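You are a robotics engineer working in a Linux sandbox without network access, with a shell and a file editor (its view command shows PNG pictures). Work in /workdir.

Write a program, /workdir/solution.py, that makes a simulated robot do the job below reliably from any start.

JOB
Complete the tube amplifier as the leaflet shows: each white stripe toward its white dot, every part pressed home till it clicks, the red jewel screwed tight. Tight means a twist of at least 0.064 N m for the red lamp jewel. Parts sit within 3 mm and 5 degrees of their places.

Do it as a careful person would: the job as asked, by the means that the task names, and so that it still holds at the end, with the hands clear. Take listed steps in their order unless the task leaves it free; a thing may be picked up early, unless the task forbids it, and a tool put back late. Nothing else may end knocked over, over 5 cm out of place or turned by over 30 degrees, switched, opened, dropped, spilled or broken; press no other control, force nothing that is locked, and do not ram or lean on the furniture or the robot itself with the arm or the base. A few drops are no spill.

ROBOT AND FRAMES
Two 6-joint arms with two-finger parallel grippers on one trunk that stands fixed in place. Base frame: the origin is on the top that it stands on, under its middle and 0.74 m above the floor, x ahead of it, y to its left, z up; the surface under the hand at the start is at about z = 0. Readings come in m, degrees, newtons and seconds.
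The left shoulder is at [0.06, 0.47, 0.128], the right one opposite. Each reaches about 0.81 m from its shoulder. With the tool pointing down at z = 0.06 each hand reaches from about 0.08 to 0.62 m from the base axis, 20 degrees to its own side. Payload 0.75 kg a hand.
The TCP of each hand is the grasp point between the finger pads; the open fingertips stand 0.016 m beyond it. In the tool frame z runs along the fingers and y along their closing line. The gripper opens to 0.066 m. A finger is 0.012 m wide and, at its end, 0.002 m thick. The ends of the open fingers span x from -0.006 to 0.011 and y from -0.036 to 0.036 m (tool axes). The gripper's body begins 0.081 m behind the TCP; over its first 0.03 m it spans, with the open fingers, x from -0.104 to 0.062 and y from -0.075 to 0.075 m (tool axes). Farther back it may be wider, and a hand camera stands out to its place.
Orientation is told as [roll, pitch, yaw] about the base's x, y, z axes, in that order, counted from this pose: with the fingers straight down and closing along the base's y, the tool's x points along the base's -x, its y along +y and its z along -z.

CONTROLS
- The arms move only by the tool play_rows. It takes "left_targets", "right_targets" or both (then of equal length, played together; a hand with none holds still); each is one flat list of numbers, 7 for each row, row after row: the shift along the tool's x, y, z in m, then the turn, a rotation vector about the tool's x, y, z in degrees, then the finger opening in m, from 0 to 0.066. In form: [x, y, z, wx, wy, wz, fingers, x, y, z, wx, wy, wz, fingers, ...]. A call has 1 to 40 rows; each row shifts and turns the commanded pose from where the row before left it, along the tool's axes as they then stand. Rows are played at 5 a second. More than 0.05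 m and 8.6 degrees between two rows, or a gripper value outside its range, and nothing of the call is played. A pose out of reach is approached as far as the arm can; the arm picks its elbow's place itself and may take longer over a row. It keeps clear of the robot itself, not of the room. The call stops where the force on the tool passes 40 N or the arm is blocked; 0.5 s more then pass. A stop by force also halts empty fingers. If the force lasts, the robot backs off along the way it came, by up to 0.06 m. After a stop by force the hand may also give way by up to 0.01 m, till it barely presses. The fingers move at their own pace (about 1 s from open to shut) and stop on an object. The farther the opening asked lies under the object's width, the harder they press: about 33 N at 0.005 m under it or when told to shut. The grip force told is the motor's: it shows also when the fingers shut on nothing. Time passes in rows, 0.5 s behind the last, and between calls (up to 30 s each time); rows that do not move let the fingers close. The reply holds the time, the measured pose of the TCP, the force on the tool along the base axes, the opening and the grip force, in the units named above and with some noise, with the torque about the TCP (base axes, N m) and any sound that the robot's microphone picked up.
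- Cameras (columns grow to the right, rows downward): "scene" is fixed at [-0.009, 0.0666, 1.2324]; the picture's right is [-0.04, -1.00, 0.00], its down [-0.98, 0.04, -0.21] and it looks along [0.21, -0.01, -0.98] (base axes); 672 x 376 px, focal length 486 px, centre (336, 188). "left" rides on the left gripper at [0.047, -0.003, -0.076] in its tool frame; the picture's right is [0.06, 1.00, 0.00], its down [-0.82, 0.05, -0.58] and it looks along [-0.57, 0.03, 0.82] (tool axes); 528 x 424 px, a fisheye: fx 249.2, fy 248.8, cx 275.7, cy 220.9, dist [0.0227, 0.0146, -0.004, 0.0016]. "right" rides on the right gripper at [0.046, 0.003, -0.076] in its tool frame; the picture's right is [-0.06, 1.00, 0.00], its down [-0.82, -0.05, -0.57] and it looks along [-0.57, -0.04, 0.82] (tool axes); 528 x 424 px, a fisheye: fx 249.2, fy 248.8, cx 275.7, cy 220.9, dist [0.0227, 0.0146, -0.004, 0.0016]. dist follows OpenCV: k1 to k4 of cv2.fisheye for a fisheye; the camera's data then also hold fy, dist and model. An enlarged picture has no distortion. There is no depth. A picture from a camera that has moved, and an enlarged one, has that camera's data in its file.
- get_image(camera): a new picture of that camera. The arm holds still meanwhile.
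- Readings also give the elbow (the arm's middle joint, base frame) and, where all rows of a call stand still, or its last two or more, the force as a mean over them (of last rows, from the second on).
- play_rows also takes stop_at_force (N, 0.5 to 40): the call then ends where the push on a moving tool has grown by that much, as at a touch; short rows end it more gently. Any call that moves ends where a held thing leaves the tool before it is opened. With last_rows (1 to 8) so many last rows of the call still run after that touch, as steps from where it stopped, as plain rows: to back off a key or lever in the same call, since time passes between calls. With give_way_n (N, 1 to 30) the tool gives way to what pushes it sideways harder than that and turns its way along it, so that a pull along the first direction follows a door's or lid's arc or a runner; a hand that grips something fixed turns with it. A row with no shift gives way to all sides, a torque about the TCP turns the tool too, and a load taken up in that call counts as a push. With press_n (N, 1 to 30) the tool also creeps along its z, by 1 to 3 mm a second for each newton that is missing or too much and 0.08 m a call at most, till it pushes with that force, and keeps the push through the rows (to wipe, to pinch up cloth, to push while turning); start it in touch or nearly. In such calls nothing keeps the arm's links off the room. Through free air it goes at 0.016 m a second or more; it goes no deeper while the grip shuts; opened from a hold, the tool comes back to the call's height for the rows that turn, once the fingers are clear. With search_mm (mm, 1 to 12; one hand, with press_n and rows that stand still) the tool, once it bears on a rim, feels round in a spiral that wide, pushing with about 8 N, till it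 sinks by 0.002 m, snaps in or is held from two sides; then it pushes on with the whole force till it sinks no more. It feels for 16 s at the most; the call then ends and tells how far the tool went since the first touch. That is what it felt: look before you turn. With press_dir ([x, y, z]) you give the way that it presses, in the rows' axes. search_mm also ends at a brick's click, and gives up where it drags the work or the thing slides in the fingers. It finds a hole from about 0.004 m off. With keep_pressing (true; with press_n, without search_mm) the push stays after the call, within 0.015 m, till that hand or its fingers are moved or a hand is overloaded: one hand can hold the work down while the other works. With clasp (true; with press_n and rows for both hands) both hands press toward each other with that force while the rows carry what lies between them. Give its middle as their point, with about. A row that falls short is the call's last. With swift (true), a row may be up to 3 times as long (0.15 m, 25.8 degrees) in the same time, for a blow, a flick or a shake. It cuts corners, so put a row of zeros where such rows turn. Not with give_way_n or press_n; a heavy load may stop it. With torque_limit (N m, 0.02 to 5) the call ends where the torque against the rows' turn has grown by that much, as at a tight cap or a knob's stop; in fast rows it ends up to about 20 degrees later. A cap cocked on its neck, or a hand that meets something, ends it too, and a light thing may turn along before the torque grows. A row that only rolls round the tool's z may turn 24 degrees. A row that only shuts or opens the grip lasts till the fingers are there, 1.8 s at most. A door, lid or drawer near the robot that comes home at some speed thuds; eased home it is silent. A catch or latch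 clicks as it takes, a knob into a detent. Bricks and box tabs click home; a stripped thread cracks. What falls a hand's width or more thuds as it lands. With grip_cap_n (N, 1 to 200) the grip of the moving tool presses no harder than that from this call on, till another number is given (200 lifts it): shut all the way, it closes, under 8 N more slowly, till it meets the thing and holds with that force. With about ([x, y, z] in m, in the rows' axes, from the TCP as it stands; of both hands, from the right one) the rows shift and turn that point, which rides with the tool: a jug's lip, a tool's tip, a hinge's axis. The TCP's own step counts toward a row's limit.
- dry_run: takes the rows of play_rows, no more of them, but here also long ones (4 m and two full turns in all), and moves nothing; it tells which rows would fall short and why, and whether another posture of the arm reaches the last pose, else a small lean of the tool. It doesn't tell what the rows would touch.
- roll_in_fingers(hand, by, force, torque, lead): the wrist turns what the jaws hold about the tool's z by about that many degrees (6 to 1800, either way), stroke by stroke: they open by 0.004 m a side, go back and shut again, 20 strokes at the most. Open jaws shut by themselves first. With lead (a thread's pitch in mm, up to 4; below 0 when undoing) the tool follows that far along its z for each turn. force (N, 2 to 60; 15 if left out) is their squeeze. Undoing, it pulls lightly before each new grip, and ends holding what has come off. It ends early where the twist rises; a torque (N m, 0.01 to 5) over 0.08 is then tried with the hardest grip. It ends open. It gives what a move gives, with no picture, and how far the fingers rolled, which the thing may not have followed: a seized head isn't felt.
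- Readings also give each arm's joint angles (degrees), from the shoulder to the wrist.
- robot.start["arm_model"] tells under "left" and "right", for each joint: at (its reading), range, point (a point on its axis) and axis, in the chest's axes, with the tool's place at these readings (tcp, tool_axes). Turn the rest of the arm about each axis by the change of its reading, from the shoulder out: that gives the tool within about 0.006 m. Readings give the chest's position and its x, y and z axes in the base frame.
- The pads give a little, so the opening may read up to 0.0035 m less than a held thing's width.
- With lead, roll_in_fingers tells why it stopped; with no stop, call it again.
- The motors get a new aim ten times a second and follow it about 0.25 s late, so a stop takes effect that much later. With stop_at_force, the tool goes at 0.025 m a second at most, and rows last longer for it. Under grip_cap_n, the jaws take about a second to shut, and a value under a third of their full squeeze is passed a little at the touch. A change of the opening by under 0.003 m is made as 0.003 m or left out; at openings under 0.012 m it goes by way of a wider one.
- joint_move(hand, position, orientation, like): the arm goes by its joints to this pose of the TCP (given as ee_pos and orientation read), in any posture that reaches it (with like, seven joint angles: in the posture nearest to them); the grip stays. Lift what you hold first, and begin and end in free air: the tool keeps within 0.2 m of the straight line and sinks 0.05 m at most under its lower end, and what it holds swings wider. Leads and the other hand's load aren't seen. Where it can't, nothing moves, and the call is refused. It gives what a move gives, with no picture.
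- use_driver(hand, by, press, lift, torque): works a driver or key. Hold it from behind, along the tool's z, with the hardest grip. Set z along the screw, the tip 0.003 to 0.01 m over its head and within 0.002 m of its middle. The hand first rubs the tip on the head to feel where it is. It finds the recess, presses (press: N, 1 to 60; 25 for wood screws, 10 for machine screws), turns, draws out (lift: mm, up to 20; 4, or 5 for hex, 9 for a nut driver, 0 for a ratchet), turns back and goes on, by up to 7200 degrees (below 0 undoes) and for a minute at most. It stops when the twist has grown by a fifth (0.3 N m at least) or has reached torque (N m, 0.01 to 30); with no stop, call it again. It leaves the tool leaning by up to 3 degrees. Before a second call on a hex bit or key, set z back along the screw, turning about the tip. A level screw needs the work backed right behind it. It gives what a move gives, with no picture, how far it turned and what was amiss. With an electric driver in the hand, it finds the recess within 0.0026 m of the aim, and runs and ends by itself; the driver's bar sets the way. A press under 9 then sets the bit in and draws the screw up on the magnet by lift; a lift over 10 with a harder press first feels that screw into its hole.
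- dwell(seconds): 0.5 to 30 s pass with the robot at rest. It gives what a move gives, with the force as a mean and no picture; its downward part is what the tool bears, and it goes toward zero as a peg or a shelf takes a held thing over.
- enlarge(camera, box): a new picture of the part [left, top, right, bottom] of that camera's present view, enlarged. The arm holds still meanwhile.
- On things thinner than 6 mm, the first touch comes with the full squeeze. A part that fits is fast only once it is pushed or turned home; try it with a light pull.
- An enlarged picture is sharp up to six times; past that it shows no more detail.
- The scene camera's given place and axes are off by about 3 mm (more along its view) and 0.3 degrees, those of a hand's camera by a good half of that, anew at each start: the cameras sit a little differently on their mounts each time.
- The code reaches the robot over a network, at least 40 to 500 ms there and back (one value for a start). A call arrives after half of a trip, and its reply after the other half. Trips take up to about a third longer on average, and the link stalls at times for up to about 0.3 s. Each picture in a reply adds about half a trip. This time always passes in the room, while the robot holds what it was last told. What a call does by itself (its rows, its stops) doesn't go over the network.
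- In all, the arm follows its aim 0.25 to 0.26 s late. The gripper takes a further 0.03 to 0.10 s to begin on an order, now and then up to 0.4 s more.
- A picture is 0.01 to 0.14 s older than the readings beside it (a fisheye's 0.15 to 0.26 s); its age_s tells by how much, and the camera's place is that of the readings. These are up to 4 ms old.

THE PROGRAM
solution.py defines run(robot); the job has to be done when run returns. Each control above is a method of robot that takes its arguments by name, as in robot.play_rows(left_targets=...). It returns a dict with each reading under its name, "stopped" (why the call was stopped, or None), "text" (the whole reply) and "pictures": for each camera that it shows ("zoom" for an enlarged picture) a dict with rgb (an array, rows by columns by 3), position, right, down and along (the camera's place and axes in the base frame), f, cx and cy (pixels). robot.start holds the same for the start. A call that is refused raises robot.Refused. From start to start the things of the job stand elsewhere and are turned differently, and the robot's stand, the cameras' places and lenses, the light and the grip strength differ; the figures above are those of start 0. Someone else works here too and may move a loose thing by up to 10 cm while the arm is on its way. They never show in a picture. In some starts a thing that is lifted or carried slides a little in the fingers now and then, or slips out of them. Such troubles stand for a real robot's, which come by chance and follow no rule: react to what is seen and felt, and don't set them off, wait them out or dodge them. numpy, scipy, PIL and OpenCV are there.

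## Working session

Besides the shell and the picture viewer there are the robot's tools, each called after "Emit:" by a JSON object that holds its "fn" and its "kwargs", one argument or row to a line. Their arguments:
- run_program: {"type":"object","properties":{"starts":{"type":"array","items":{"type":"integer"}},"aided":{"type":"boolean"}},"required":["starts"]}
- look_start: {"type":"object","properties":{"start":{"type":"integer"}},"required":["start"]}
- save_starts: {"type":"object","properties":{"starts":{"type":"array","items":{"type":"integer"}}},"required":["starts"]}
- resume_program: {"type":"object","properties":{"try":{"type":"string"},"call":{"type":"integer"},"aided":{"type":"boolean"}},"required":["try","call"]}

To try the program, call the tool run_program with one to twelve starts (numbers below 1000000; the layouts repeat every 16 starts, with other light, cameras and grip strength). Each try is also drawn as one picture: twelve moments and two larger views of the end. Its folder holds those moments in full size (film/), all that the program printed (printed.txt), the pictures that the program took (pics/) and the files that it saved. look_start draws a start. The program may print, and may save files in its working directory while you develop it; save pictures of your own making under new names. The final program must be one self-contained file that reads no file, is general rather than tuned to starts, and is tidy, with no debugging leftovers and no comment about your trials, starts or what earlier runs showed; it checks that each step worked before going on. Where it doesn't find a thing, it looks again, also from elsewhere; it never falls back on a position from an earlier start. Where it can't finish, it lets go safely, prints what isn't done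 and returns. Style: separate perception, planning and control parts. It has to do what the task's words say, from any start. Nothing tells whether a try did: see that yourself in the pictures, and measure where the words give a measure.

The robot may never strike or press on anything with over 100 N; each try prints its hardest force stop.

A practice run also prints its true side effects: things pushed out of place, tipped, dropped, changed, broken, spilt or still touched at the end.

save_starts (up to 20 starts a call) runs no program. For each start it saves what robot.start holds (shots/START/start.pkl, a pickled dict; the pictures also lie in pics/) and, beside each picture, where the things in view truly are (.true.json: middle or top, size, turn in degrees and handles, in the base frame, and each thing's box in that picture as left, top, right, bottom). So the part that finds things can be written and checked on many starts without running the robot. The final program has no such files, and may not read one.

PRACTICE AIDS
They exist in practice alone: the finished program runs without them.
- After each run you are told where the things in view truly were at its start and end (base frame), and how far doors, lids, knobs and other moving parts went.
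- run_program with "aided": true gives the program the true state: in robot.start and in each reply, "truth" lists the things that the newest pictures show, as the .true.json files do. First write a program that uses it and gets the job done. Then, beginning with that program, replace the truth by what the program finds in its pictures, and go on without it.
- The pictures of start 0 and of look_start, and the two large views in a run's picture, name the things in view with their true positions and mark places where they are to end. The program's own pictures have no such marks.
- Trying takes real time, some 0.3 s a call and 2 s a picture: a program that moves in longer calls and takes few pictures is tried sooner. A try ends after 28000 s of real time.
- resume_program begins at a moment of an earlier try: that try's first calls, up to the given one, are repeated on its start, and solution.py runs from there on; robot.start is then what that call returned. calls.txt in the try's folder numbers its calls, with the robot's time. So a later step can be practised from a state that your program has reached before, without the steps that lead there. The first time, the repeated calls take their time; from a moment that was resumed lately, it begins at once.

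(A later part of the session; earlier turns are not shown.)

```bash
cd /workdir; cat src/s9_steps.py
```

```text
# ======================================================================================
# Control: the steps of the assembly
# ======================================================================================

ATTEMPTS, PECKS, GOOD_SEATING, POOR_SEATING = 14, 10, 3.0, 5.0
PRESS_FORCES = (12, 16, 20, 24, 27, 30, 33)
STROKES, SCREWING_GRIP, FULL_GRIP = 36, 12, 200


class Assembler:
    """Takes the parts home one by one, and checks each step."""

    def __init__(self, cell, observer):
        self.cell, self.observer, self.scene, self.planner = cell, observer, cell.scene, cell.planner
        self.done, self.lost_at, self.surveys = set(), None, 0

    def left_to_do(self):
        return [seat for seat in SEATS if seat not in self.done]

    def holder(self):
        return next((arm for arm in self.cell.arms if arm.held), None)

    def assemble(self):
        """Fill the seats in their order, starting over where a step fails."""
        attempts = Counter()
        while self.left_to_do():
            seat = self.left_to_do()[0]
            attempts[seat] += 1
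            if attempts[seat] > ATTEMPTS:
                raise Failed(f"{seat.name}: given up after {ATTEMPTS} attempts")
            try:
                self.fill(seat)
            except (Failed, self.cell.robot.Refused) as error:
                print(f"{seat.name}: {error}")
                if isinstance(error, Lost):
                    self.lost_at = error.place

    def fill(self, seat):
        if self.lost_at is not None:
            area, self.lost_at = area_round(self.lost_at, 0.14), None
            self.observer.survey(area)
        if self.holder() and self.holder().held.kind is not seat.kind:
            self.put_down(self.holder())
        if seat not in self.scene.seated:
            self.insert(self.regrasp_for(self.holder() or self.take(seat), seat), seat)
        if seat.kind is JEWEL:
            self.screw_tight(seat)
        self.done.add(seat)

    def clear_hands(self):
        """Set down what is still held, and take both arms away from the work."""
        for arm in self.cell.arms:
            for _ in range(3):
                with suppress(Failed, self.cell.robot.Refused):
                    if arm.held:
                        self.put_down(arm)
                    self.cell.park(arm)

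    # ---- picking up

    def choose(self, seat):
        """The loose part that is best to take for the seat, and the move to take it."""
        parts = [part for part in self.scene.loose if part.kind is seat.kind]
        for tight in (False, True):
            moves = [(self.planner.pick(arm, part, seat, tight), part) for part in parts for arm in self.cell.arms]
            rated = [(move.cost + 3 * part.count_in(self.scene.letdowns) - 10 * min(part.score, SURE_SCORE), move, part)
                     for move, part in moves if move]
            if rated:
                return min(rated, key=lambda item: item[0])[1:]
        self.surveys += 1
        self.observer.survey(swing=(12, -12, 6, -6)[self.surveys % 4])
        raise Failed(f"no {seat.kind.name} was seen where a hand can take it")

    def take(self, seat):
        """Pick up a loose part for the seat and return the arm that holds it."""
        move, part = self.choose(seat)
        try:
            move = self.approach(move, part, seat)
            self.close_on(move.arm, part, move.pose)
        except Failed:
            self.scene.letdowns.append(copy(part))
            self.planner.failed_moves.append(move)
            raise
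        self.scene.loose.remove(part)
        self.lift(move.arm, part.lift)
        if part.lift < APPROACH:
            move.arm.glide(backed_off(move.pose, APPROACH))
        return move.arm

    def approach(self, move, part, seat):
        """Go to a loose part and look at it from close by. Returns the move as it then should be."""
        arm = move.arm
        for _ in range(2):
            self.cell.make_way(arm, move.pose, backed_off(move.pose, APPROACH))
            arm.set_fingers(move.opening)
            self.cell.travel(arm, backed_off(move.pose, APPROACH))
            if not self.observer.confirm(arm, part):
                raise Lost(f"the {part.kind.name} is not where it was seen", part.middle)
            move = self.planner.pick(arm, part, seat) or self.planner.pick(arm, part, seat, tight=True) or move
            shift, turn = pose_gap(backed_off(move.pose, APPROACH), arm.pose())
            if shift < 0.02 and turn < rad(16):
                break
        else:
            self.cell.travel(arm, backed_off(move.pose, APPROACH))
        arm.set_fingers(move.opening)
        return move

    @staticmethod
    def close_on(arm, part, pose):
        """Slide the open fingers round a part and shut them."""
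        arm.glide(backed_off(pose, 0.035))
        arm.settle(backed_off(pose, 0.035), 1.5 * MM, 2)
        arm.glide(backed_off(pose, 0.003), 0.008, free=False)
        if arm.miss(backed_off(pose, 0.003)) < 4 * MM:
            arm.glide(pose, free=False)
        opening = arm.opening
        if arm.miss(pose) < 4 * MM:
            arm.set_fingers(0.0)
            if arm.grips(part.kind):
                arm.hold(part)
                arm.grip = centred_in_fingers(part.kind, arm.grip)
                return
        arm.set_fingers(opening)
        arm.glide(backed_off(pose, APPROACH))
        raise Lost(f"the fingers did not get round the {part.kind.name}", part.middle)

    def lift(self, arm, height):
        """Raise the held part straight up. What sticks is let go, so that nothing is dragged along."""
        goal = shifted(arm.pose(), UP * height)
        for extra in (0.0, 0.012):
            arm.glide(shifted(goal, UP * extra), 0.007, free=False)
            if arm.height_over(goal) > -0.007:
                return
        arm.relax()
        self.scene.loose.append(self.let_go(arm, open_for(arm.held.kind, 0.01), APPROACH))
        raise Failed("the part does not come free")

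    # ---- changing the grasp

    def regrasp_for(self, arm, seat):
        """Pass the part on or set it down till a hand holds it so that it can go home."""
        for _ in range(5):
            move = self.planner.seating(arm, seat)
            if move and move.cost < GOOD_SEATING:
                return arm
            moves = self.planner.handover(arm, seat)
            if move and move.cost < (moves[0].cost if moves else POOR_SEATING):
                return arm
            if moves:
                arm = self.hand_over(*moves)
            else:
                self.put_down(arm)
                arm = self.take(seat)
        raise Failed(f"no way was found to hold the {seat.kind.name} for its seat")

    def hand_over(self, give, take):
        """Pass the held part to the other hand. Returns the arm that then holds it."""
        giver, taker = give.arm, take.arm
        grasp = inverse(give.pose @ giver.grip) @ take.pose
        self.cell.make_way(giver, give.pose)
        self.cell.travel(giver, give.pose)
        taker.set_fingers(take.opening)
        before = giver.carried().pose
        self.cell.travel(taker, backed_off(before @ grasp, APPROACH))
        seen = self.observer.measure_held(giver)
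        if pointing(seen) @ pointing(before) < 0.9:
            return giver
        unrolled = frame(axes_from(pointing(seen), axes(before)[:, 0]), place(seen))
        try:
            self.close_on(taker, replace(giver.held, pose=seen), unrolled @ grasp)
        except Lost as error:
            raise Failed(error) from error
        self.let_go(giver, open_for(giver.held.kind), APPROACH)
        self.observer.measure_held(taker)
        return taker

    def put_down(self, arm):
        move = self.planner.put_down(arm)
        if move is None:
            raise Failed(f"there is no free place for the {arm.held.kind.name}")
        self.cell.make_way(arm, move.pose)
        self.cell.travel(arm, shifted(move.pose, 0.03 * UP))
        arm.glide(shifted(move.pose, -0.001 * UP), 0.006, free=False)
        self.scene.loose.append(replace(arm.carried(), lift=Part.lift))
        self.let_go(arm, move.opening, APPROACH)

    @staticmethod
    def let_go(arm, opening, distance):
        part, arm.held = arm.carried(), None
        arm.set_fingers(opening)
        arm.glide(backed_off(arm.pose(), distance), 0.008, free=False)
        return part

    # ---- seating

    def watch(self, arm):
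        """Bring the other hand's camera to where it sees the part at this arm's fingers."""
        spotter = self.cell.other(arm)
        view = self.planner.watch(spotter, arm)
        if view is None:
            raise Failed("the other hand cannot get a view of the seat")
        spotter.set_fingers(WIDE_OPEN)
        self.cell.travel(spotter, view.pose)

    def line_up(self, arm, seat):
        """Hold the part over its seat, upright and with the stripe toward the dot. Tells whether the
        grasp allows that."""
        part, watched = arm.held, False
        for look in range(8):
            move = self.planner.seating(arm, seat)
            if move is None:
                return False
            arm.carried().roll_to(arm.pose() @ inverse(move.pose) @ seat.pose)
            arm.hold(part)
            hover = shifted(move.pose, UP * (seat.entry + HOVER))
            if arm.miss(hover) > 0.01:
                if not watched:
                    self.cell.make_way(arm, hover)
                self.cell.travel(arm, hover)
            arm.settle(hover, 1.5 * MM, 2)
            if not watched or self.cell.parked(self.cell.other(arm)):
                self.watch(arm)
                watched = True
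            before = arm.grip
            self.observer.measure_held(arm, CLEAR_STRIPE - 0.03 * max(0, look - 3))
            shift, turn = pose_gap(before, arm.grip)
            if (part.roll_known or part.kind.stripe is None) and shift < 4 * MM and turn < rad(12):
                return True
        raise Failed(f"the stripe of the {part.kind.name} was not found")

    def insert(self, arm, seat):
        """Take the held part home and let go of it. If it does not go in, it is drawn out again."""
        if not self.line_up(arm, seat):
            arm = self.regrasp_for(arm, seat)
            if not self.line_up(arm, seat):
                raise Failed(f"the {seat.kind.name} cannot go home in this grasp")
        home = seat.pose @ inverse(arm.grip)
        self.cell.heard.clear()
        try:
            for ledge in seat.ledges:
                home = self.feel_in(arm, seat, home, *ledge)
            if seat.kind is not JEWEL:
                self.press(arm, home)
        except Failed:
            self.back_out(arm, seat, home)
            raise
        self.scene.seated[seat] = self.let_go(arm, open_for(seat.kind, 0.01), 0.045)
        self.check(arm, seat)

    def clicks(self):
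        """By how many the parts that clicked home outnumber those that popped out."""
        return self.cell.heard["snap"] - self.cell.heard["pop"]

    def feel_in(self, arm, seat, home, caught, past):
        """Peck gently at a ledge till the part is past it. Returns the tool's pose for home as felt."""
        for peck in range(PECKS):
            aim = shifted(home, seat.play * np.sqrt(max(peck - 2, 0) / (PECKS - 3)) * level_directions(2.4 * peck))
            arm.glide(shifted(aim, UP * (caught + 0.003)), 0.005, free=False)
            height = np.inf
            while arm.height_over(aim) < height - 0.5 * MM and self.clicks() >= 0:
                height = arm.height_over(aim)
                arm.bear_down(aim, seat.touch)
                if arm.height_over(aim) < past and self.clicks() >= 0:
                    return aim
            if self.clicks() < 0:
                break
        raise Failed(f"the {seat.kind.name} did not go into its seat")

    def press(self, arm, home):
        """Push down harder and harder till the part clicks."""
        for force in PRESS_FORCES:
            reply = arm.bear_down(home, force)
            if self.clicks() > 0 or reply["stopped"] or arm.height_over(home) < -0.005:
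                break
        arm.relax()
        if self.clicks() <= 0:
            arm.held.roll_known = False
            raise Failed(f"the {arm.held.kind.name} did not click")

    def back_out(self, arm, seat, home):
        """Draw the part out of its seat. A tube that it has pried loose must be seated anew."""
        if arm.held:
            self.lift(arm, seat.entry + HOVER - arm.height_over(home))
        if self.clicks() < 0 and seat.kind is SHIELD:
            self.unseat(min(self.scene.seated, key=lambda other: pose_gap(other.pose, seat.pose)[0]))

    def unseat(self, seat):
        """Count the seat's part as a loose one again."""
        self.scene.loose.append(replace(self.scene.seated.pop(seat), score=1.0, lift=seat.entry + HOVER))
        self.done.discard(seat)

    def check(self, arm, seat):
        """See that the part that was just let go stands in its seat, with its stripe toward the dot."""
        part = self.scene.seated[seat]
        for _ in range(2):
            score = self.observer.measure_at_rest(part, arm)
            if part.kind.stripe is None:
                part.roll_to(seat.pose)
            shift, turn = pose_gap(part.pose, seat.pose)
            if score > 0.25 and shift < (6 if seat.kind is JEWEL else 3) * MM and turn < rad(6 if seat.kind is JEWEL else 4):
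                return
        self.unseat(seat)
        raise Failed(f"the {part.kind.name} does not sit right")

    # ---- screwing

    def screw_tight(self, seat):
        """Turn the jewel stroke by stroke till it is down and stands up to the twist twice running."""
        plan = self.planner.stroke(seat)
        if plan is None:
            raise Failed("there is no room to turn the jewel")
        (arm, poses), opening = plan, open_for(seat.kind, 0.01)
        self.cell.make_way(arm, *poses)
        arm.set_fingers(opening)
        self.cell.travel(arm, backed_off(poses[0], 0.03))
        arm.limit_grip(SCREWING_GRIP)
        try:
            stalls = 0
            for _ in range(STROKES):
                stalls = stalls + 1 if self.stroke(arm, seat, poses, opening) else 0
                if stalls == 2:
                    break
        finally:
            arm.set_fingers(opening)
            arm.limit_grip(FULL_GRIP)
            arm.glide(backed_off(arm.pose(), 0.045), 0.008, free=False)
        jewel = self.scene.seated[seat]
        self.observer.measure_at_rest(jewel, arm)
        if stalls < 2 or place(jewel.pose)[2] > place(seat.pose)[2] + 1.5 * MM:
            raise Failed("the jewel is not tight yet")

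    @staticmethod
    def stroke(arm, seat, poses, opening):
        """Grip, turn and let go. Tells whether the twist stopped the turn at its very start."""
        if arm.adrift:
            arm.anchor()
        arm.glide(poses[0], 0.008, free=False)
        arm.settle(poses[0], 1.5 * MM, 2)
        arm.set_fingers(0.0)
        if not arm.grips(seat.kind):
            raise Failed(f"the fingers did not get round the {seat.kind.name}")
        reply = arm.follow(arm.kin.joints_for(poses[1:]), free=False, torque_limit=1.3 * JEWEL_TWIST)
        turn = pose_gap(poses[0], arm.pose())[1]
        arm.set_fingers(opening)
        return bool(reply["stopped"]) and turn < rad(12)


def run(robot):
    cell = Cell(robot)
    observer = Observer(cell)
    assembler = Assembler(cell, observer)
    try:
        for arm in cell.arms:
            observer.calibrate(arm)
        observer.first_survey()
        assembler.assemble()
    except (Failed, robot.Refused) as error:
        print(error)
    assembler.clear_hands()
    missing = [seat.name for seat in assembler.left_to_do()]
    print("Not done: " + ", ".join(missing) if missing else "The amplifier is complete.")
```

```bash
cd /workdir; cat src/s8_observe.py src/s5_parts.py
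```

```text
# ======================================================================================
# Control: moving the cameras to see
# ======================================================================================

# Views of the chassis: the hand's yaw, tilt and lean in degrees, its distance, and the y it looks at.
CALIBRATION_VIEWS = [(0, -15, 0, 0.24, 0.08), (50, -10, 0, 0.22, 0.1), (100, -25, 10, 0.24, 0.03),
                     (-40, -10, 25, 0.24, 0.1), (40, -35, -25, 0.26, 0.08), (0, 15, 0, 0.22, 0.12),
                     (90, -55, 0, 0.27, 0.0), (20, -50, 20, 0.24, -0.02)]
# Arcs round the shoulder from which the table is surveyed: radius, the hand's tilt and yaw, headings.
SURVEY_ARCS = [(0.18, 0, 0, (-50, 0, 48, 95)), (0.31, 0, 0, (88, 55, 15, -25)),
               (0.41, 3, 0, (-5, 22, 50, 76)), (0.54, 20, 168, (68, 47, 26))]
SURVEY_BOXES = [(106, 0, 276, 170), (276, 0, 446, 170)]
ENOUGH_MARKS, CLEAR_STRIPE, BETWEEN_ARMS = 110, 0.3, 1.5 * MM


def calibration_poses(kin):
    for yaw, tilt, lean, distance, y in CALIBRATION_VIEWS:
        rotation = rot_z(kin.side * rad(yaw)) @ rot_y(rad(tilt)) @ rot_x(kin.side * rad(lean)) @ TOOL_DOWN
        eye = [-0.03, -kin.side * y, DECK] - rotation @ [-0.3, 0, 0.95] * distance
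        yield frame(rotation, eye - rotation @ place(kin.mount))


def survey_poses(kin, swing):
    for radius, tilt, yaw, headings in SURVEY_ARCS:
        for heading in headings:
            turn = rot_z(kin.side * rad(heading + swing))
            rotation = turn @ rot_y(-rad(tilt)) @ rot_z(kin.side * rad(yaw)) @ TOOL_DOWN
            eye = kin.true_shoulder * [1, 1, 0] + turn @ [radius, 0, 0.35]
            yield frame(rotation, eye - rotation @ place(kin.mount))


def area_round(point, reach):
    return np.clip([point[:2] - reach, point[:2] + reach], *TABLE_AREA)


def centred_in_fingers(kind, grip):
    """The pose in the tool frame that a part takes when the flat pads shut on it."""
    axis, middle = pointing(grip) * [1, 0, 1], transform(grip, kind.middle) * [1, 0, 1]
    rotation = axes_from(axis, axes(grip)[:, 0])
    return frame(rotation, middle - rotation @ kind.middle)


class Observer:
    """Takes pictures and keeps the scene up to date."""

    def __init__(self, cell):
        self.cell, self.scene, self.planner = cell, cell.scene, cell.planner

    def calibrate(self, arm):
        """Find the chassis, and fit the arm's errors to views of it from several sides."""
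        kin = arm.kin
        for y in (0.16, 0.06, 0.22):
            self.cell.travel(arm, frame(TOOL_DOWN, (-0.08, -kin.side * y, 0.27)))
            if self.sight_chassis(arm, (0.1, 0.22), rad(np.arange(-16, 17, 4)), 6):
                break
        else:
            raise Failed("the chassis was not found")
        for pose in calibration_poses(kin):
            if kin.room(kin.joints_for(pose)) > 0:
                self.cell.travel(arm, pose)
                self.sight_chassis(arm, (0.016, 0.016), rad([-3, 0, 3]), 2)
        self.cell.park(arm)
        if len(kin.sightings) < 5:
            raise Failed("the chassis showed in too few pictures")

    @staticmethod
    def sight_chassis(arm, reach, turns, count):
        view = arm.picture()
        fits = [fit_chassis(view, pose) for pose in [view.pose] + search_chassis(view, reach, turns)[:count]]
        pose, weights, met = max(fits, key=lambda fit: fit[2])
        if met >= ENOUGH_MARKS:
            arm.kin.learn(arm.joints(), view.read_pose, pose, weights)
        return met >= ENOUGH_MARKS

    # ---- the table

    def tour(self, area, swing):
        """Take each arm in turn to the places from which the area shows."""
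        spots = np.c_[grid(*np.linspace(*area, 4).T * 0.6 + area.mean(0)[:, None] * 0.4), np.zeros(16)]
        for arm in self.cell.arms:
            self.cell.park(arm)
        for arm in self.cell.arms:
            for pose in survey_poses(arm.kin, swing):
                pixels = arm.lens.project(spots, pose @ arm.kin.mount)
                useful = area is TABLE_AREA or within(np.array([SURVEY_BOXES[0][:2], SURVEY_BOXES[1][2:]]), pixels).any()
                if useful and self.planner.can_stand(arm, pose):
                    self.cell.travel(arm, pose)
                    yield arm
            self.cell.park(arm)

    def first_survey(self):
        """Find the parts, and whatever else stands on the table."""
        self.scene.fixed += stand_solids([arm.kin for arm in self.cell.arms])
        views, votes = [], 0
        for arm in self.tour(TABLE_AREA, 0):
            views += [arm.picture(box) for box in SURVEY_BOXES]
            first = arm.picture()
            arm.play([arm.command @ frame(position=(0, 0.035, 0))])
            votes = votes + filled_voxels(first, arm.picture())
        self.scene.obstacles = find_obstacles(votes, self.scene.fixed)
        self.list_parts(views, TABLE_AREA)

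    def survey(self, area=TABLE_AREA, swing=0):
        self.list_parts([arm.picture(box) for arm in self.tour(area, swing) for box in SURVEY_BOXES], area)

    def list_parts(self, views, area):
        scene = self.scene
        scene.loose = [part for part in scene.loose if not within(area, part.middle)]
        elsewhere = scene.parts() + [arm.held for arm in self.cell.arms if arm.held]
        wanted = KIT - Counter(part.kind for part in elsewhere)
        for view in views:
            view.blinds = CHASSIS + [solid for part in scene.seated.values() for solid in part.solids()]
        for part in find_parts(views, wanted, scene.solids(tight=True), area, scene.letdowns):
            part.pose = come_to_rest(part, views_of(part.middle, views))
            part.note_stripe(views_of(part.middle, views), CLEAR_STRIPE)
            scene.loose.append(part)

    # ---- single parts

    def close_up(self, arm, part, slack=0.0):
        """A picture of the part that knows what stands in front of it."""
        corners = np.concatenate([solid.corners for solid in part.solids()])
        view = arm.close_up(corners)
        blinds = self.scene.solids(part) + [s for each in self.cell.arms for s in each.solids(loaded=False)]
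        view.blinds = [solid for solid in solids_between(blinds, corners, view.eye)
                       if solid.distance(np.stack([view.eye, part.middle])).min() > 0.002
                       and solid.high[2] > corners[:, 2].min() + 0.003]
        view.slack = slack
        return view

    def confirm(self, arm, part):
        """Check from close by that a loose part lies where it was seen, and refine its pose."""
        views = [self.close_up(arm, part)]
        score, pose = best_fit(part.kind, [part.pose, end_for_end(part.kind, part.pose)], views, 4 * MM,
                               doubt(np.eye(3), (1.5, 1.5, 10), (5, 5, 0.7)), shape_score)
        least = 0.36 - 0.03 * min(part.count_in(self.scene.letdowns), 3)
        if score < least or length(transform(pose, part.kind.middle) - part.middle) > 0.008:
            return False
        part.pose = pose
        part.note_stripe(views, CLEAR_STRIPE)
        return True

    def measure_held(self, arm, clarity=CLEAR_STRIPE):
        """Find how the held part sits in the fingers. Returns its pose as the other hand sees it."""
        arm.grip = centred_in_fingers(arm.held.kind, arm.grip)
        part = arm.carried()
        views = [self.close_up(arm, part), self.close_up(self.cell.other(arm), part, BETWEEN_ARMS)]
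        tool = arm.pose()
        spread = doubt(axes(tool), (1.0, 8, 1.0), (4, 0.6, 4))
        guesses = [part.pose, end_for_end(part.kind, part.pose)]
        score, pose = best_fit(part.kind, guesses, views, 4 * MM, spread, shape_score)
        if score < SURE_SCORE or surprise(part.kind, pose, part.pose, spread) > 1:
            guesses += [tool @ frame(rot_y(turn), (x, 0, z)) @ arm.grip
                        for turn, x, z in grid(rad([-20, -8, 0, 8, 20]), (-0.005, 0.005), (-0.003, 0.008))]
            score, pose = best_fit(part.kind, guesses, views, 5 * MM, spread, shape_score)
        if score < 0.25:
            raise Failed(f"the {part.kind.name} does not show clearly in the fingers")
        part.pose = pose
        part.note_stripe(views, clarity)
        arm.hold(part)
        return as_seen_in(views[1], part.kind, part.pose)

    def measure_at_rest(self, part, arm):
        """Refine the pose of a part that was just let go. Returns how well it showed."""
        views = [self.close_up(arm, part), self.close_up(self.cell.other(arm), part, BETWEEN_ARMS)]
        score, part.pose = best_fit(part.kind, [part.pose], views, 3 * MM, score=shape_score)
        part.note_stripe(views, CLEAR_STRIPE)
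        return score


# ======================================================================================
# Perception: the pose of one part
# ======================================================================================

def spread_along(line, spacing):
    """Evenly spaced points on a line of (height, radius) pairs, with its direction there."""
    points, directions = [], []
    for a, b in zip(line, line[1:]):
        count = max(1, round(length(b - a) / spacing))
        points.append(a + (b - a) * (np.arange(count)[:, None] + 0.5) / count)
        directions.append(np.tile(unit(b - a), (count, 1)))
    return np.concatenate(points), np.concatenate(directions)


@cache
def edge_samples(kind, spacing):
    outline = [np.concatenate(x) for x in zip(*(spread_along(o, spacing) for o in kind.outlines))]
    rims = [circle(UP * z, r, round(2 * np.pi * r / spacing / 1.3)) for z, r in kind.rims]
    points, normals = (np.concatenate(x) for x in zip(*rims))
    return *outline, points, np.cross(UP, normals)


@cache
def dome_samples(kind, spacing):
    """Points on the folds of a part's dome, their directions, and the normals below and above them."""
    dome, found = kind.outlines[-1], []
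    slopes = np.r_[unit(np.diff(dome, axis=0)), [[0, -1]]]
    for (z, r), below, above in zip(dome[1:], slopes, slopes[1:]):
        points, out = circle(UP * z, r, round(2 * np.pi * r / spacing))
        found.append([points, np.cross(UP, out), *(out * dz - UP * dr for dz, dr in (below, above))])
    return [np.concatenate(x) for x in zip(*found)]


def part_edges(kind, pose, eye, spacing=2 * MM):
    """Points on the part's edges that show from the eye, with the edges' directions."""
    outline, slope, rim_points, rim_directions = edge_samples(kind, spacing)
    eye = transform(inverse(pose), eye)
    (z, r), (dz, dr) = outline.T, slope.T
    cosine = (r + dr / dz * (eye[2] - z)) / (np.hypot(eye[0], eye[1]) + 1e-9)
    grazed = np.abs(cosine) < 0.97
    z, r, dz, dr, swing = z[grazed], r[grazed], dz[grazed], dr[grazed], np.arccos(cosine[grazed])
    points, directions = [rim_points], [rim_directions]
    if kind.domed:
        folds, along, below, above = dome_samples(kind, spacing)
        on_skyline = dot(below, eye - folds) * dot(above, eye - folds) < 0
        in_front = dot(np.cross(rim_directions, UP), unit(eye - rim_points)) > -0.25
        points, directions = [rim_points[in_front], folds[on_skyline]], [rim_directions[in_front], along[on_skyline]]
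    for side in (1, -1):
        out = level_directions(np.arctan2(eye[1], eye[0]) + side * swing)
        points.append(out * r[:, None] + UP * z[:, None])
        directions.append(unit(np.cross(out * dz[:, None] - UP * dr[:, None], points[-1] - eye)))
    points, directions = np.concatenate(points), np.concatenate(directions)
    shown = ~hidden(kind.opaque, points, eye, -0.05 * MM)
    shown &= np.abs(dot(directions, unit(points - eye))) < 0.9
    return transform(pose, points[shown]), directions[shown] @ axes(pose).T


def edge_profiles(kind, pose, views, offsets, drift=np.zeros(3)):
    """For the part's edge points in all views: their place, their normal, the picture's edge strength at
    offsets along that normal, the size of a pixel there, and the view's slack, which `drift` takes up."""
    found = []
    for view in views:
        points, directions = part_edges(kind, shifted(pose, view.slack * drift), view.eye)
        pixels = view.project(points)
        shown = view.shows(pixels) & ~hidden(view.blinds, points, view.eye, 0.5 * MM)
        points, directions, pixels = points[shown], directions[shown], pixels[shown]
        normals = unit(np.cross(directions, points - view.eye))
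        across = (view.project(points + 1e-4 * normals) - pixels) * 1e4
        along = view.project(points + 1e-4 * directions) - pixels
        if len(points):
            strength = view.edge_strength(pixels[:, None] + across[:, None] * offsets[:, None], along[:, None])
            found.append((points, normals, strength, 1 / length(across), np.full((len(points), 1), view.slack)))
    return [np.concatenate(x) for x in zip(*found)] if found else None


def doubt(rotation, turns, shifts):
    """A covariance from spreads in degrees and millimetres about and along the rotation's axes."""
    root = np.kron(np.eye(2), rotation) * np.r_[rad(turns), np.multiply(shifts, MM)]
    return root @ root.T


ANY_POSE = doubt(np.eye(3), [17] * 3, [10] * 3)


def fit_part(kind, pose, views, reach=4 * MM, doubts=ANY_POSE):
    """Move a part's pose till its edges lie on those of the pictures. The roll is kept.

    `doubts` is the covariance of the given pose: turn about the part's middle, then shift.
    """
    hold, moved = block_diag(np.linalg.inv(doubts), np.eye(3)), np.zeros(9)
    for width in np.geomspace(reach / 2, 0.25 * MM, 5):
        offsets = np.linspace(-2.5, 2.5, 41) * max(width, 0.5 * MM)
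        profiles = edge_profiles(kind, pose, views, offsets, moved[6:])
        if profiles is None:
            break
        points, normals, strength, pixel, slack = profiles
        middle, axis = transform(pose, kind.middle), pointing(pose)
        slopes = np.c_[np.cross(points - middle, normals), normals, normals * slack]
        slopes[:, :3] -= np.outer(slopes[:, :3] @ axis, axis)
        strength, step = np.maximum(strength, 0) ** 2, np.zeros(9)
        spread = np.hypot(width, pixel)
        for _ in range(6):
            near = np.exp(-0.5 * ((offsets - (slopes @ step)[:, None]) / spread[:, None]) ** 2)
            votes = strength * near
            total = votes.sum(1)
            weight = total / (total + 0.02 * near.sum(1) + 1e-9) / (4 * spread) ** 2
            gaps = votes @ offsets / (total + 1e-9)
            step = np.linalg.solve(slopes.T @ (slopes * weight[:, None]) + hold,
                                   slopes.T @ (weight * gaps) - hold @ moved)
        step[:3] -= axis * (step[:3] @ axis)
        pose, moved = nudged(pose, step[:6], middle), moved + step
    return pose


def as_seen_in(view, kind, pose):
    """The pose fitted to one view alone, so that the error of its camera's place drops out."""
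    spread = max(view.slack, 0.7 * MM)
    return fit_part(kind, pose, [view.taken_as_exact()], 2 * spread, doubt(np.eye(3), [0.7] * 3, [spread / MM] * 3))


def edge_score(kind, pose, views):
    """The share of the part's edges that the pictures bear out."""
    offsets = np.linspace(-0.6, 0.6, 9) * MM
    profiles = [edge_profiles(kind, as_seen_in(view, kind, pose) if view.slack else pose, [view], offsets)
                for view in views]
    matches = np.concatenate([[0.0] * 25] + [found[2].max(1) for found in profiles if found])
    return matches.mean()


# For each tint, the ranges of red over green, of blue over green and of its brightness against the ground.
TINTS = {"blue": [(0.1, 1.05), (1.2, 9), (0.1, 9)], "red": [(2.7, 99), (0.1, 9), (0.1, 9)],
         "black": [(0.85, 1.7), (0.45, 1.15), (0.01, 0.55)], "brown": [(1.5, 2.6), (0.1, 0.9), (0.3, 0.8)],
         "cream": [(0.9, 1.25), (0.75, 1.1), (1.0, 9)], "dusky": [(0.9, 1.27), (0.77, 1.1), (0.3, 0.88)],
         "grey": [(0.9, 1.25), (0.75, 1.1), (0.6, 1.8)]}


def surface_colour(kind, pose, stretch, view):
    """The median colour of a stretch of the part's surface, or None if it hardly shows."""
    eye = transform(inverse(pose), view.eye)
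    z, r = spread_along(stretch, 2 * MM)[0].T
    out = level_directions(np.arctan2(eye[1], eye[0]) + np.linspace(-0.6, 0.6, 7))
    points = (out[:, None] * (r[:, None] + 0.1 * MM) + UP * (z[:, None] + 0.1 * MM)).reshape(-1, 3)
    points = transform(pose, points[~hidden(kind.opaque, points, eye, -0.1 * MM)])
    pixels = view.project(points[~hidden(view.blinds, points, view.eye)])
    pixels = pixels[view.shows(pixels)]
    return np.median(sample(view.rgb, pixels), 0) + 1 if len(pixels) > 3 else None


def tint_score(kind, pose, views, rough=False):
    """How well the colours at this pose suit the kind, from 0.3 to 1. For a rough pose, only the
    kind's first tint counts."""
    around, misfit = circle(transform(pose, kind.middle), kind.height / 2 + 0.015, 32)[0], 0.0
    grounds = [np.median(sample(view.rgb, view.project(around)).mean(1)) + 1 for view in views]
    for tint, stretch in list(kind.tints.items())[:1 if rough else None]:
        colours = [surface_colour(kind, pose, stretch, view) for view in views]
        shades = [[c[0] / c[1], c[2] / c[1], c.mean() / ground] for c, ground in zip(colours, grounds) if c is not None]
        shade = np.median(shades, 0) if shades else None
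        misfit += np.sum(np.log(shade / np.clip(shade, *np.transpose(TINTS[tint]))) ** 2) if shades else 0.025
    return 0.3 + 0.7 * np.exp(-misfit / 0.2 ** 2)


def end_for_end(kind, pose):
    return pose @ frame(rot_x(np.pi), UP * kind.height)


def slid_into_place(kind, pose, views, reach):
    """The pose slid along the part's axis to where the edges across it match best."""
    offsets = np.arange(-reach, reach + 1e-6, 0.4 * MM)
    profiles = edge_profiles(kind, pose, views, offsets)
    if profiles is None:
        return pose
    normals, strength = profiles[1:3]
    columns = np.round((np.outer(normals @ pointing(pose), offsets) + reach) / (0.4 * MM)).astype(int)
    votes = np.take_along_axis(np.maximum(strength, 0), np.minimum(columns, len(offsets) - 1), 1).sum(0)
    return shifted(pose, pointing(pose) * offsets[np.argmax(np.convolve(votes, np.ones(3), "same"))])


def shape_score(kind, pose, views):
    """How well the pictures bear out a part's shape at this pose. A knob's pointer tells its top."""
    score = edge_score(kind, pose, views)
    if kind is KNOB:
        evidence, seen = stripe_evidence(kind, pose, views)
        score *= 1 + 0.4 * (min(evidence.max(), 0.6) - 0.3) * min(seen.max(), 1)
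    return score


def fit_score(kind, pose, views):
    """How well shape and colours suit a part that rests on the table at this pose."""
    return shape_score(kind, pose, views) * tint_score(kind, pose, views)


def surprise(kind, pose, expected, doubts):
    """The squared distance of a pose from the expected one, counted in spreads. Ends are not told apart."""
    axis = pointing(pose) * np.sign(pointing(pose) @ pointing(expected))
    step = np.r_[np.cross(pointing(expected), axis), transform(pose, kind.middle) - transform(expected, kind.middle)]
    return step @ np.linalg.solve(doubts, step)


def best_fit(kind, poses, views, reach, doubts=ANY_POSE, score=fit_score):
    """The best of the fits from several guesses, as (score, pose). The first guess is the likeliest."""
    fits = [fit_part(kind, pose, views, reach, doubts) for pose in poses]
    slid = [slid_into_place(kind, pose, views, 2 * reach) for pose in fits]
    fits += [fit_part(kind, b, views, 2 * MM, doubts) for a, b in zip(fits, slid) if pose_gap(a, b)[0] > 1 * MM]
    return max(((score(kind, pose, views), pose) for pose in fits),
               key=lambda fit: fit[0] - 0.1 * np.log1p(surprise(kind, fit[1], poses[0], doubts) / 8))


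ROLLS = rad(np.arange(0, 360, 1.5))


def line_contrast(kind, pose, line, view):
    """For every roll: how much a narrow line on the part outshines its sides, and how well it shows."""
    (z, r), (dz, dr) = (x.T for x in spread_along(line, length(line[1] - line[0]) / 7))
    out = level_directions(ROLLS[:, None, None] + np.array([-2.4, -0.8, 0, 0.8, 2.4]) * MM / r[:, None])
    points = transform(pose, (out * r[:, None, None] + UP * z[:, None, None]).reshape(-1, 3)).reshape(out.shape)
    pixels, middles = view.project(points), points[:, :, 2]
    tone = np.log(sample(view.rgb, pixels).mean(-1) + 20)
    contrast = tone[..., 1:4].mean(-1) - 0.7 * tone[..., ::4].max(-1) - 0.3 * tone[..., ::4].min(-1)
    normals = (out[:, :, 2] * dz[:, None] - UP * dr[:, None]) @ axes(pose).T
    weights = np.clip(dot(normals, unit(view.eye - middles)) - 0.15, 0, 0.5) * view.shows(pixels[:, :, 2])
    weights *= ~hidden(view.blinds, middles.reshape(-1, 3), view.eye).reshape(weights.shape)
    return (contrast * weights).sum(1) / (weights.sum(1) + 0.05), 2 * weights.mean(1)


def stripe_evidence(kind, pose, views):
    """For every roll: how much speaks for the white stripe being there, and how well it showed."""
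    total, seen = np.zeros(len(ROLLS)), np.zeros(len(ROLLS))
    for view in views:
        contrast, weight = line_contrast(kind, pose, kind.stripe, view)
        if kind is SMALL_TUBE:
            # A glint on the glass runs on beyond the stripe's end.
            glint = line_contrast(kind, pose, kind.stripe + [19 * MM, 0], view)[0]
            contrast -= np.maximum(glint, 0)
        total, seen = total + contrast * weight, seen + weight
    return total / (seen + 0.15), seen


def find_stripe(kind, pose, view):
    """The stripe's roll from the pose's x axis, how clearly it showed, and how well each roll showed."""
    evidence, seen = stripe_evidence(kind, as_seen_in(view, kind, pose), [view])
    best = np.argmax(evidence)
    near = np.arange(best - 6, best + 7)
    peak = np.maximum(evidence[near % len(ROLLS)] - 0.4 * evidence[best], 1e-9)
    return peak @ near / peak.sum() * ROLLS[1], evidence[best], seen
```

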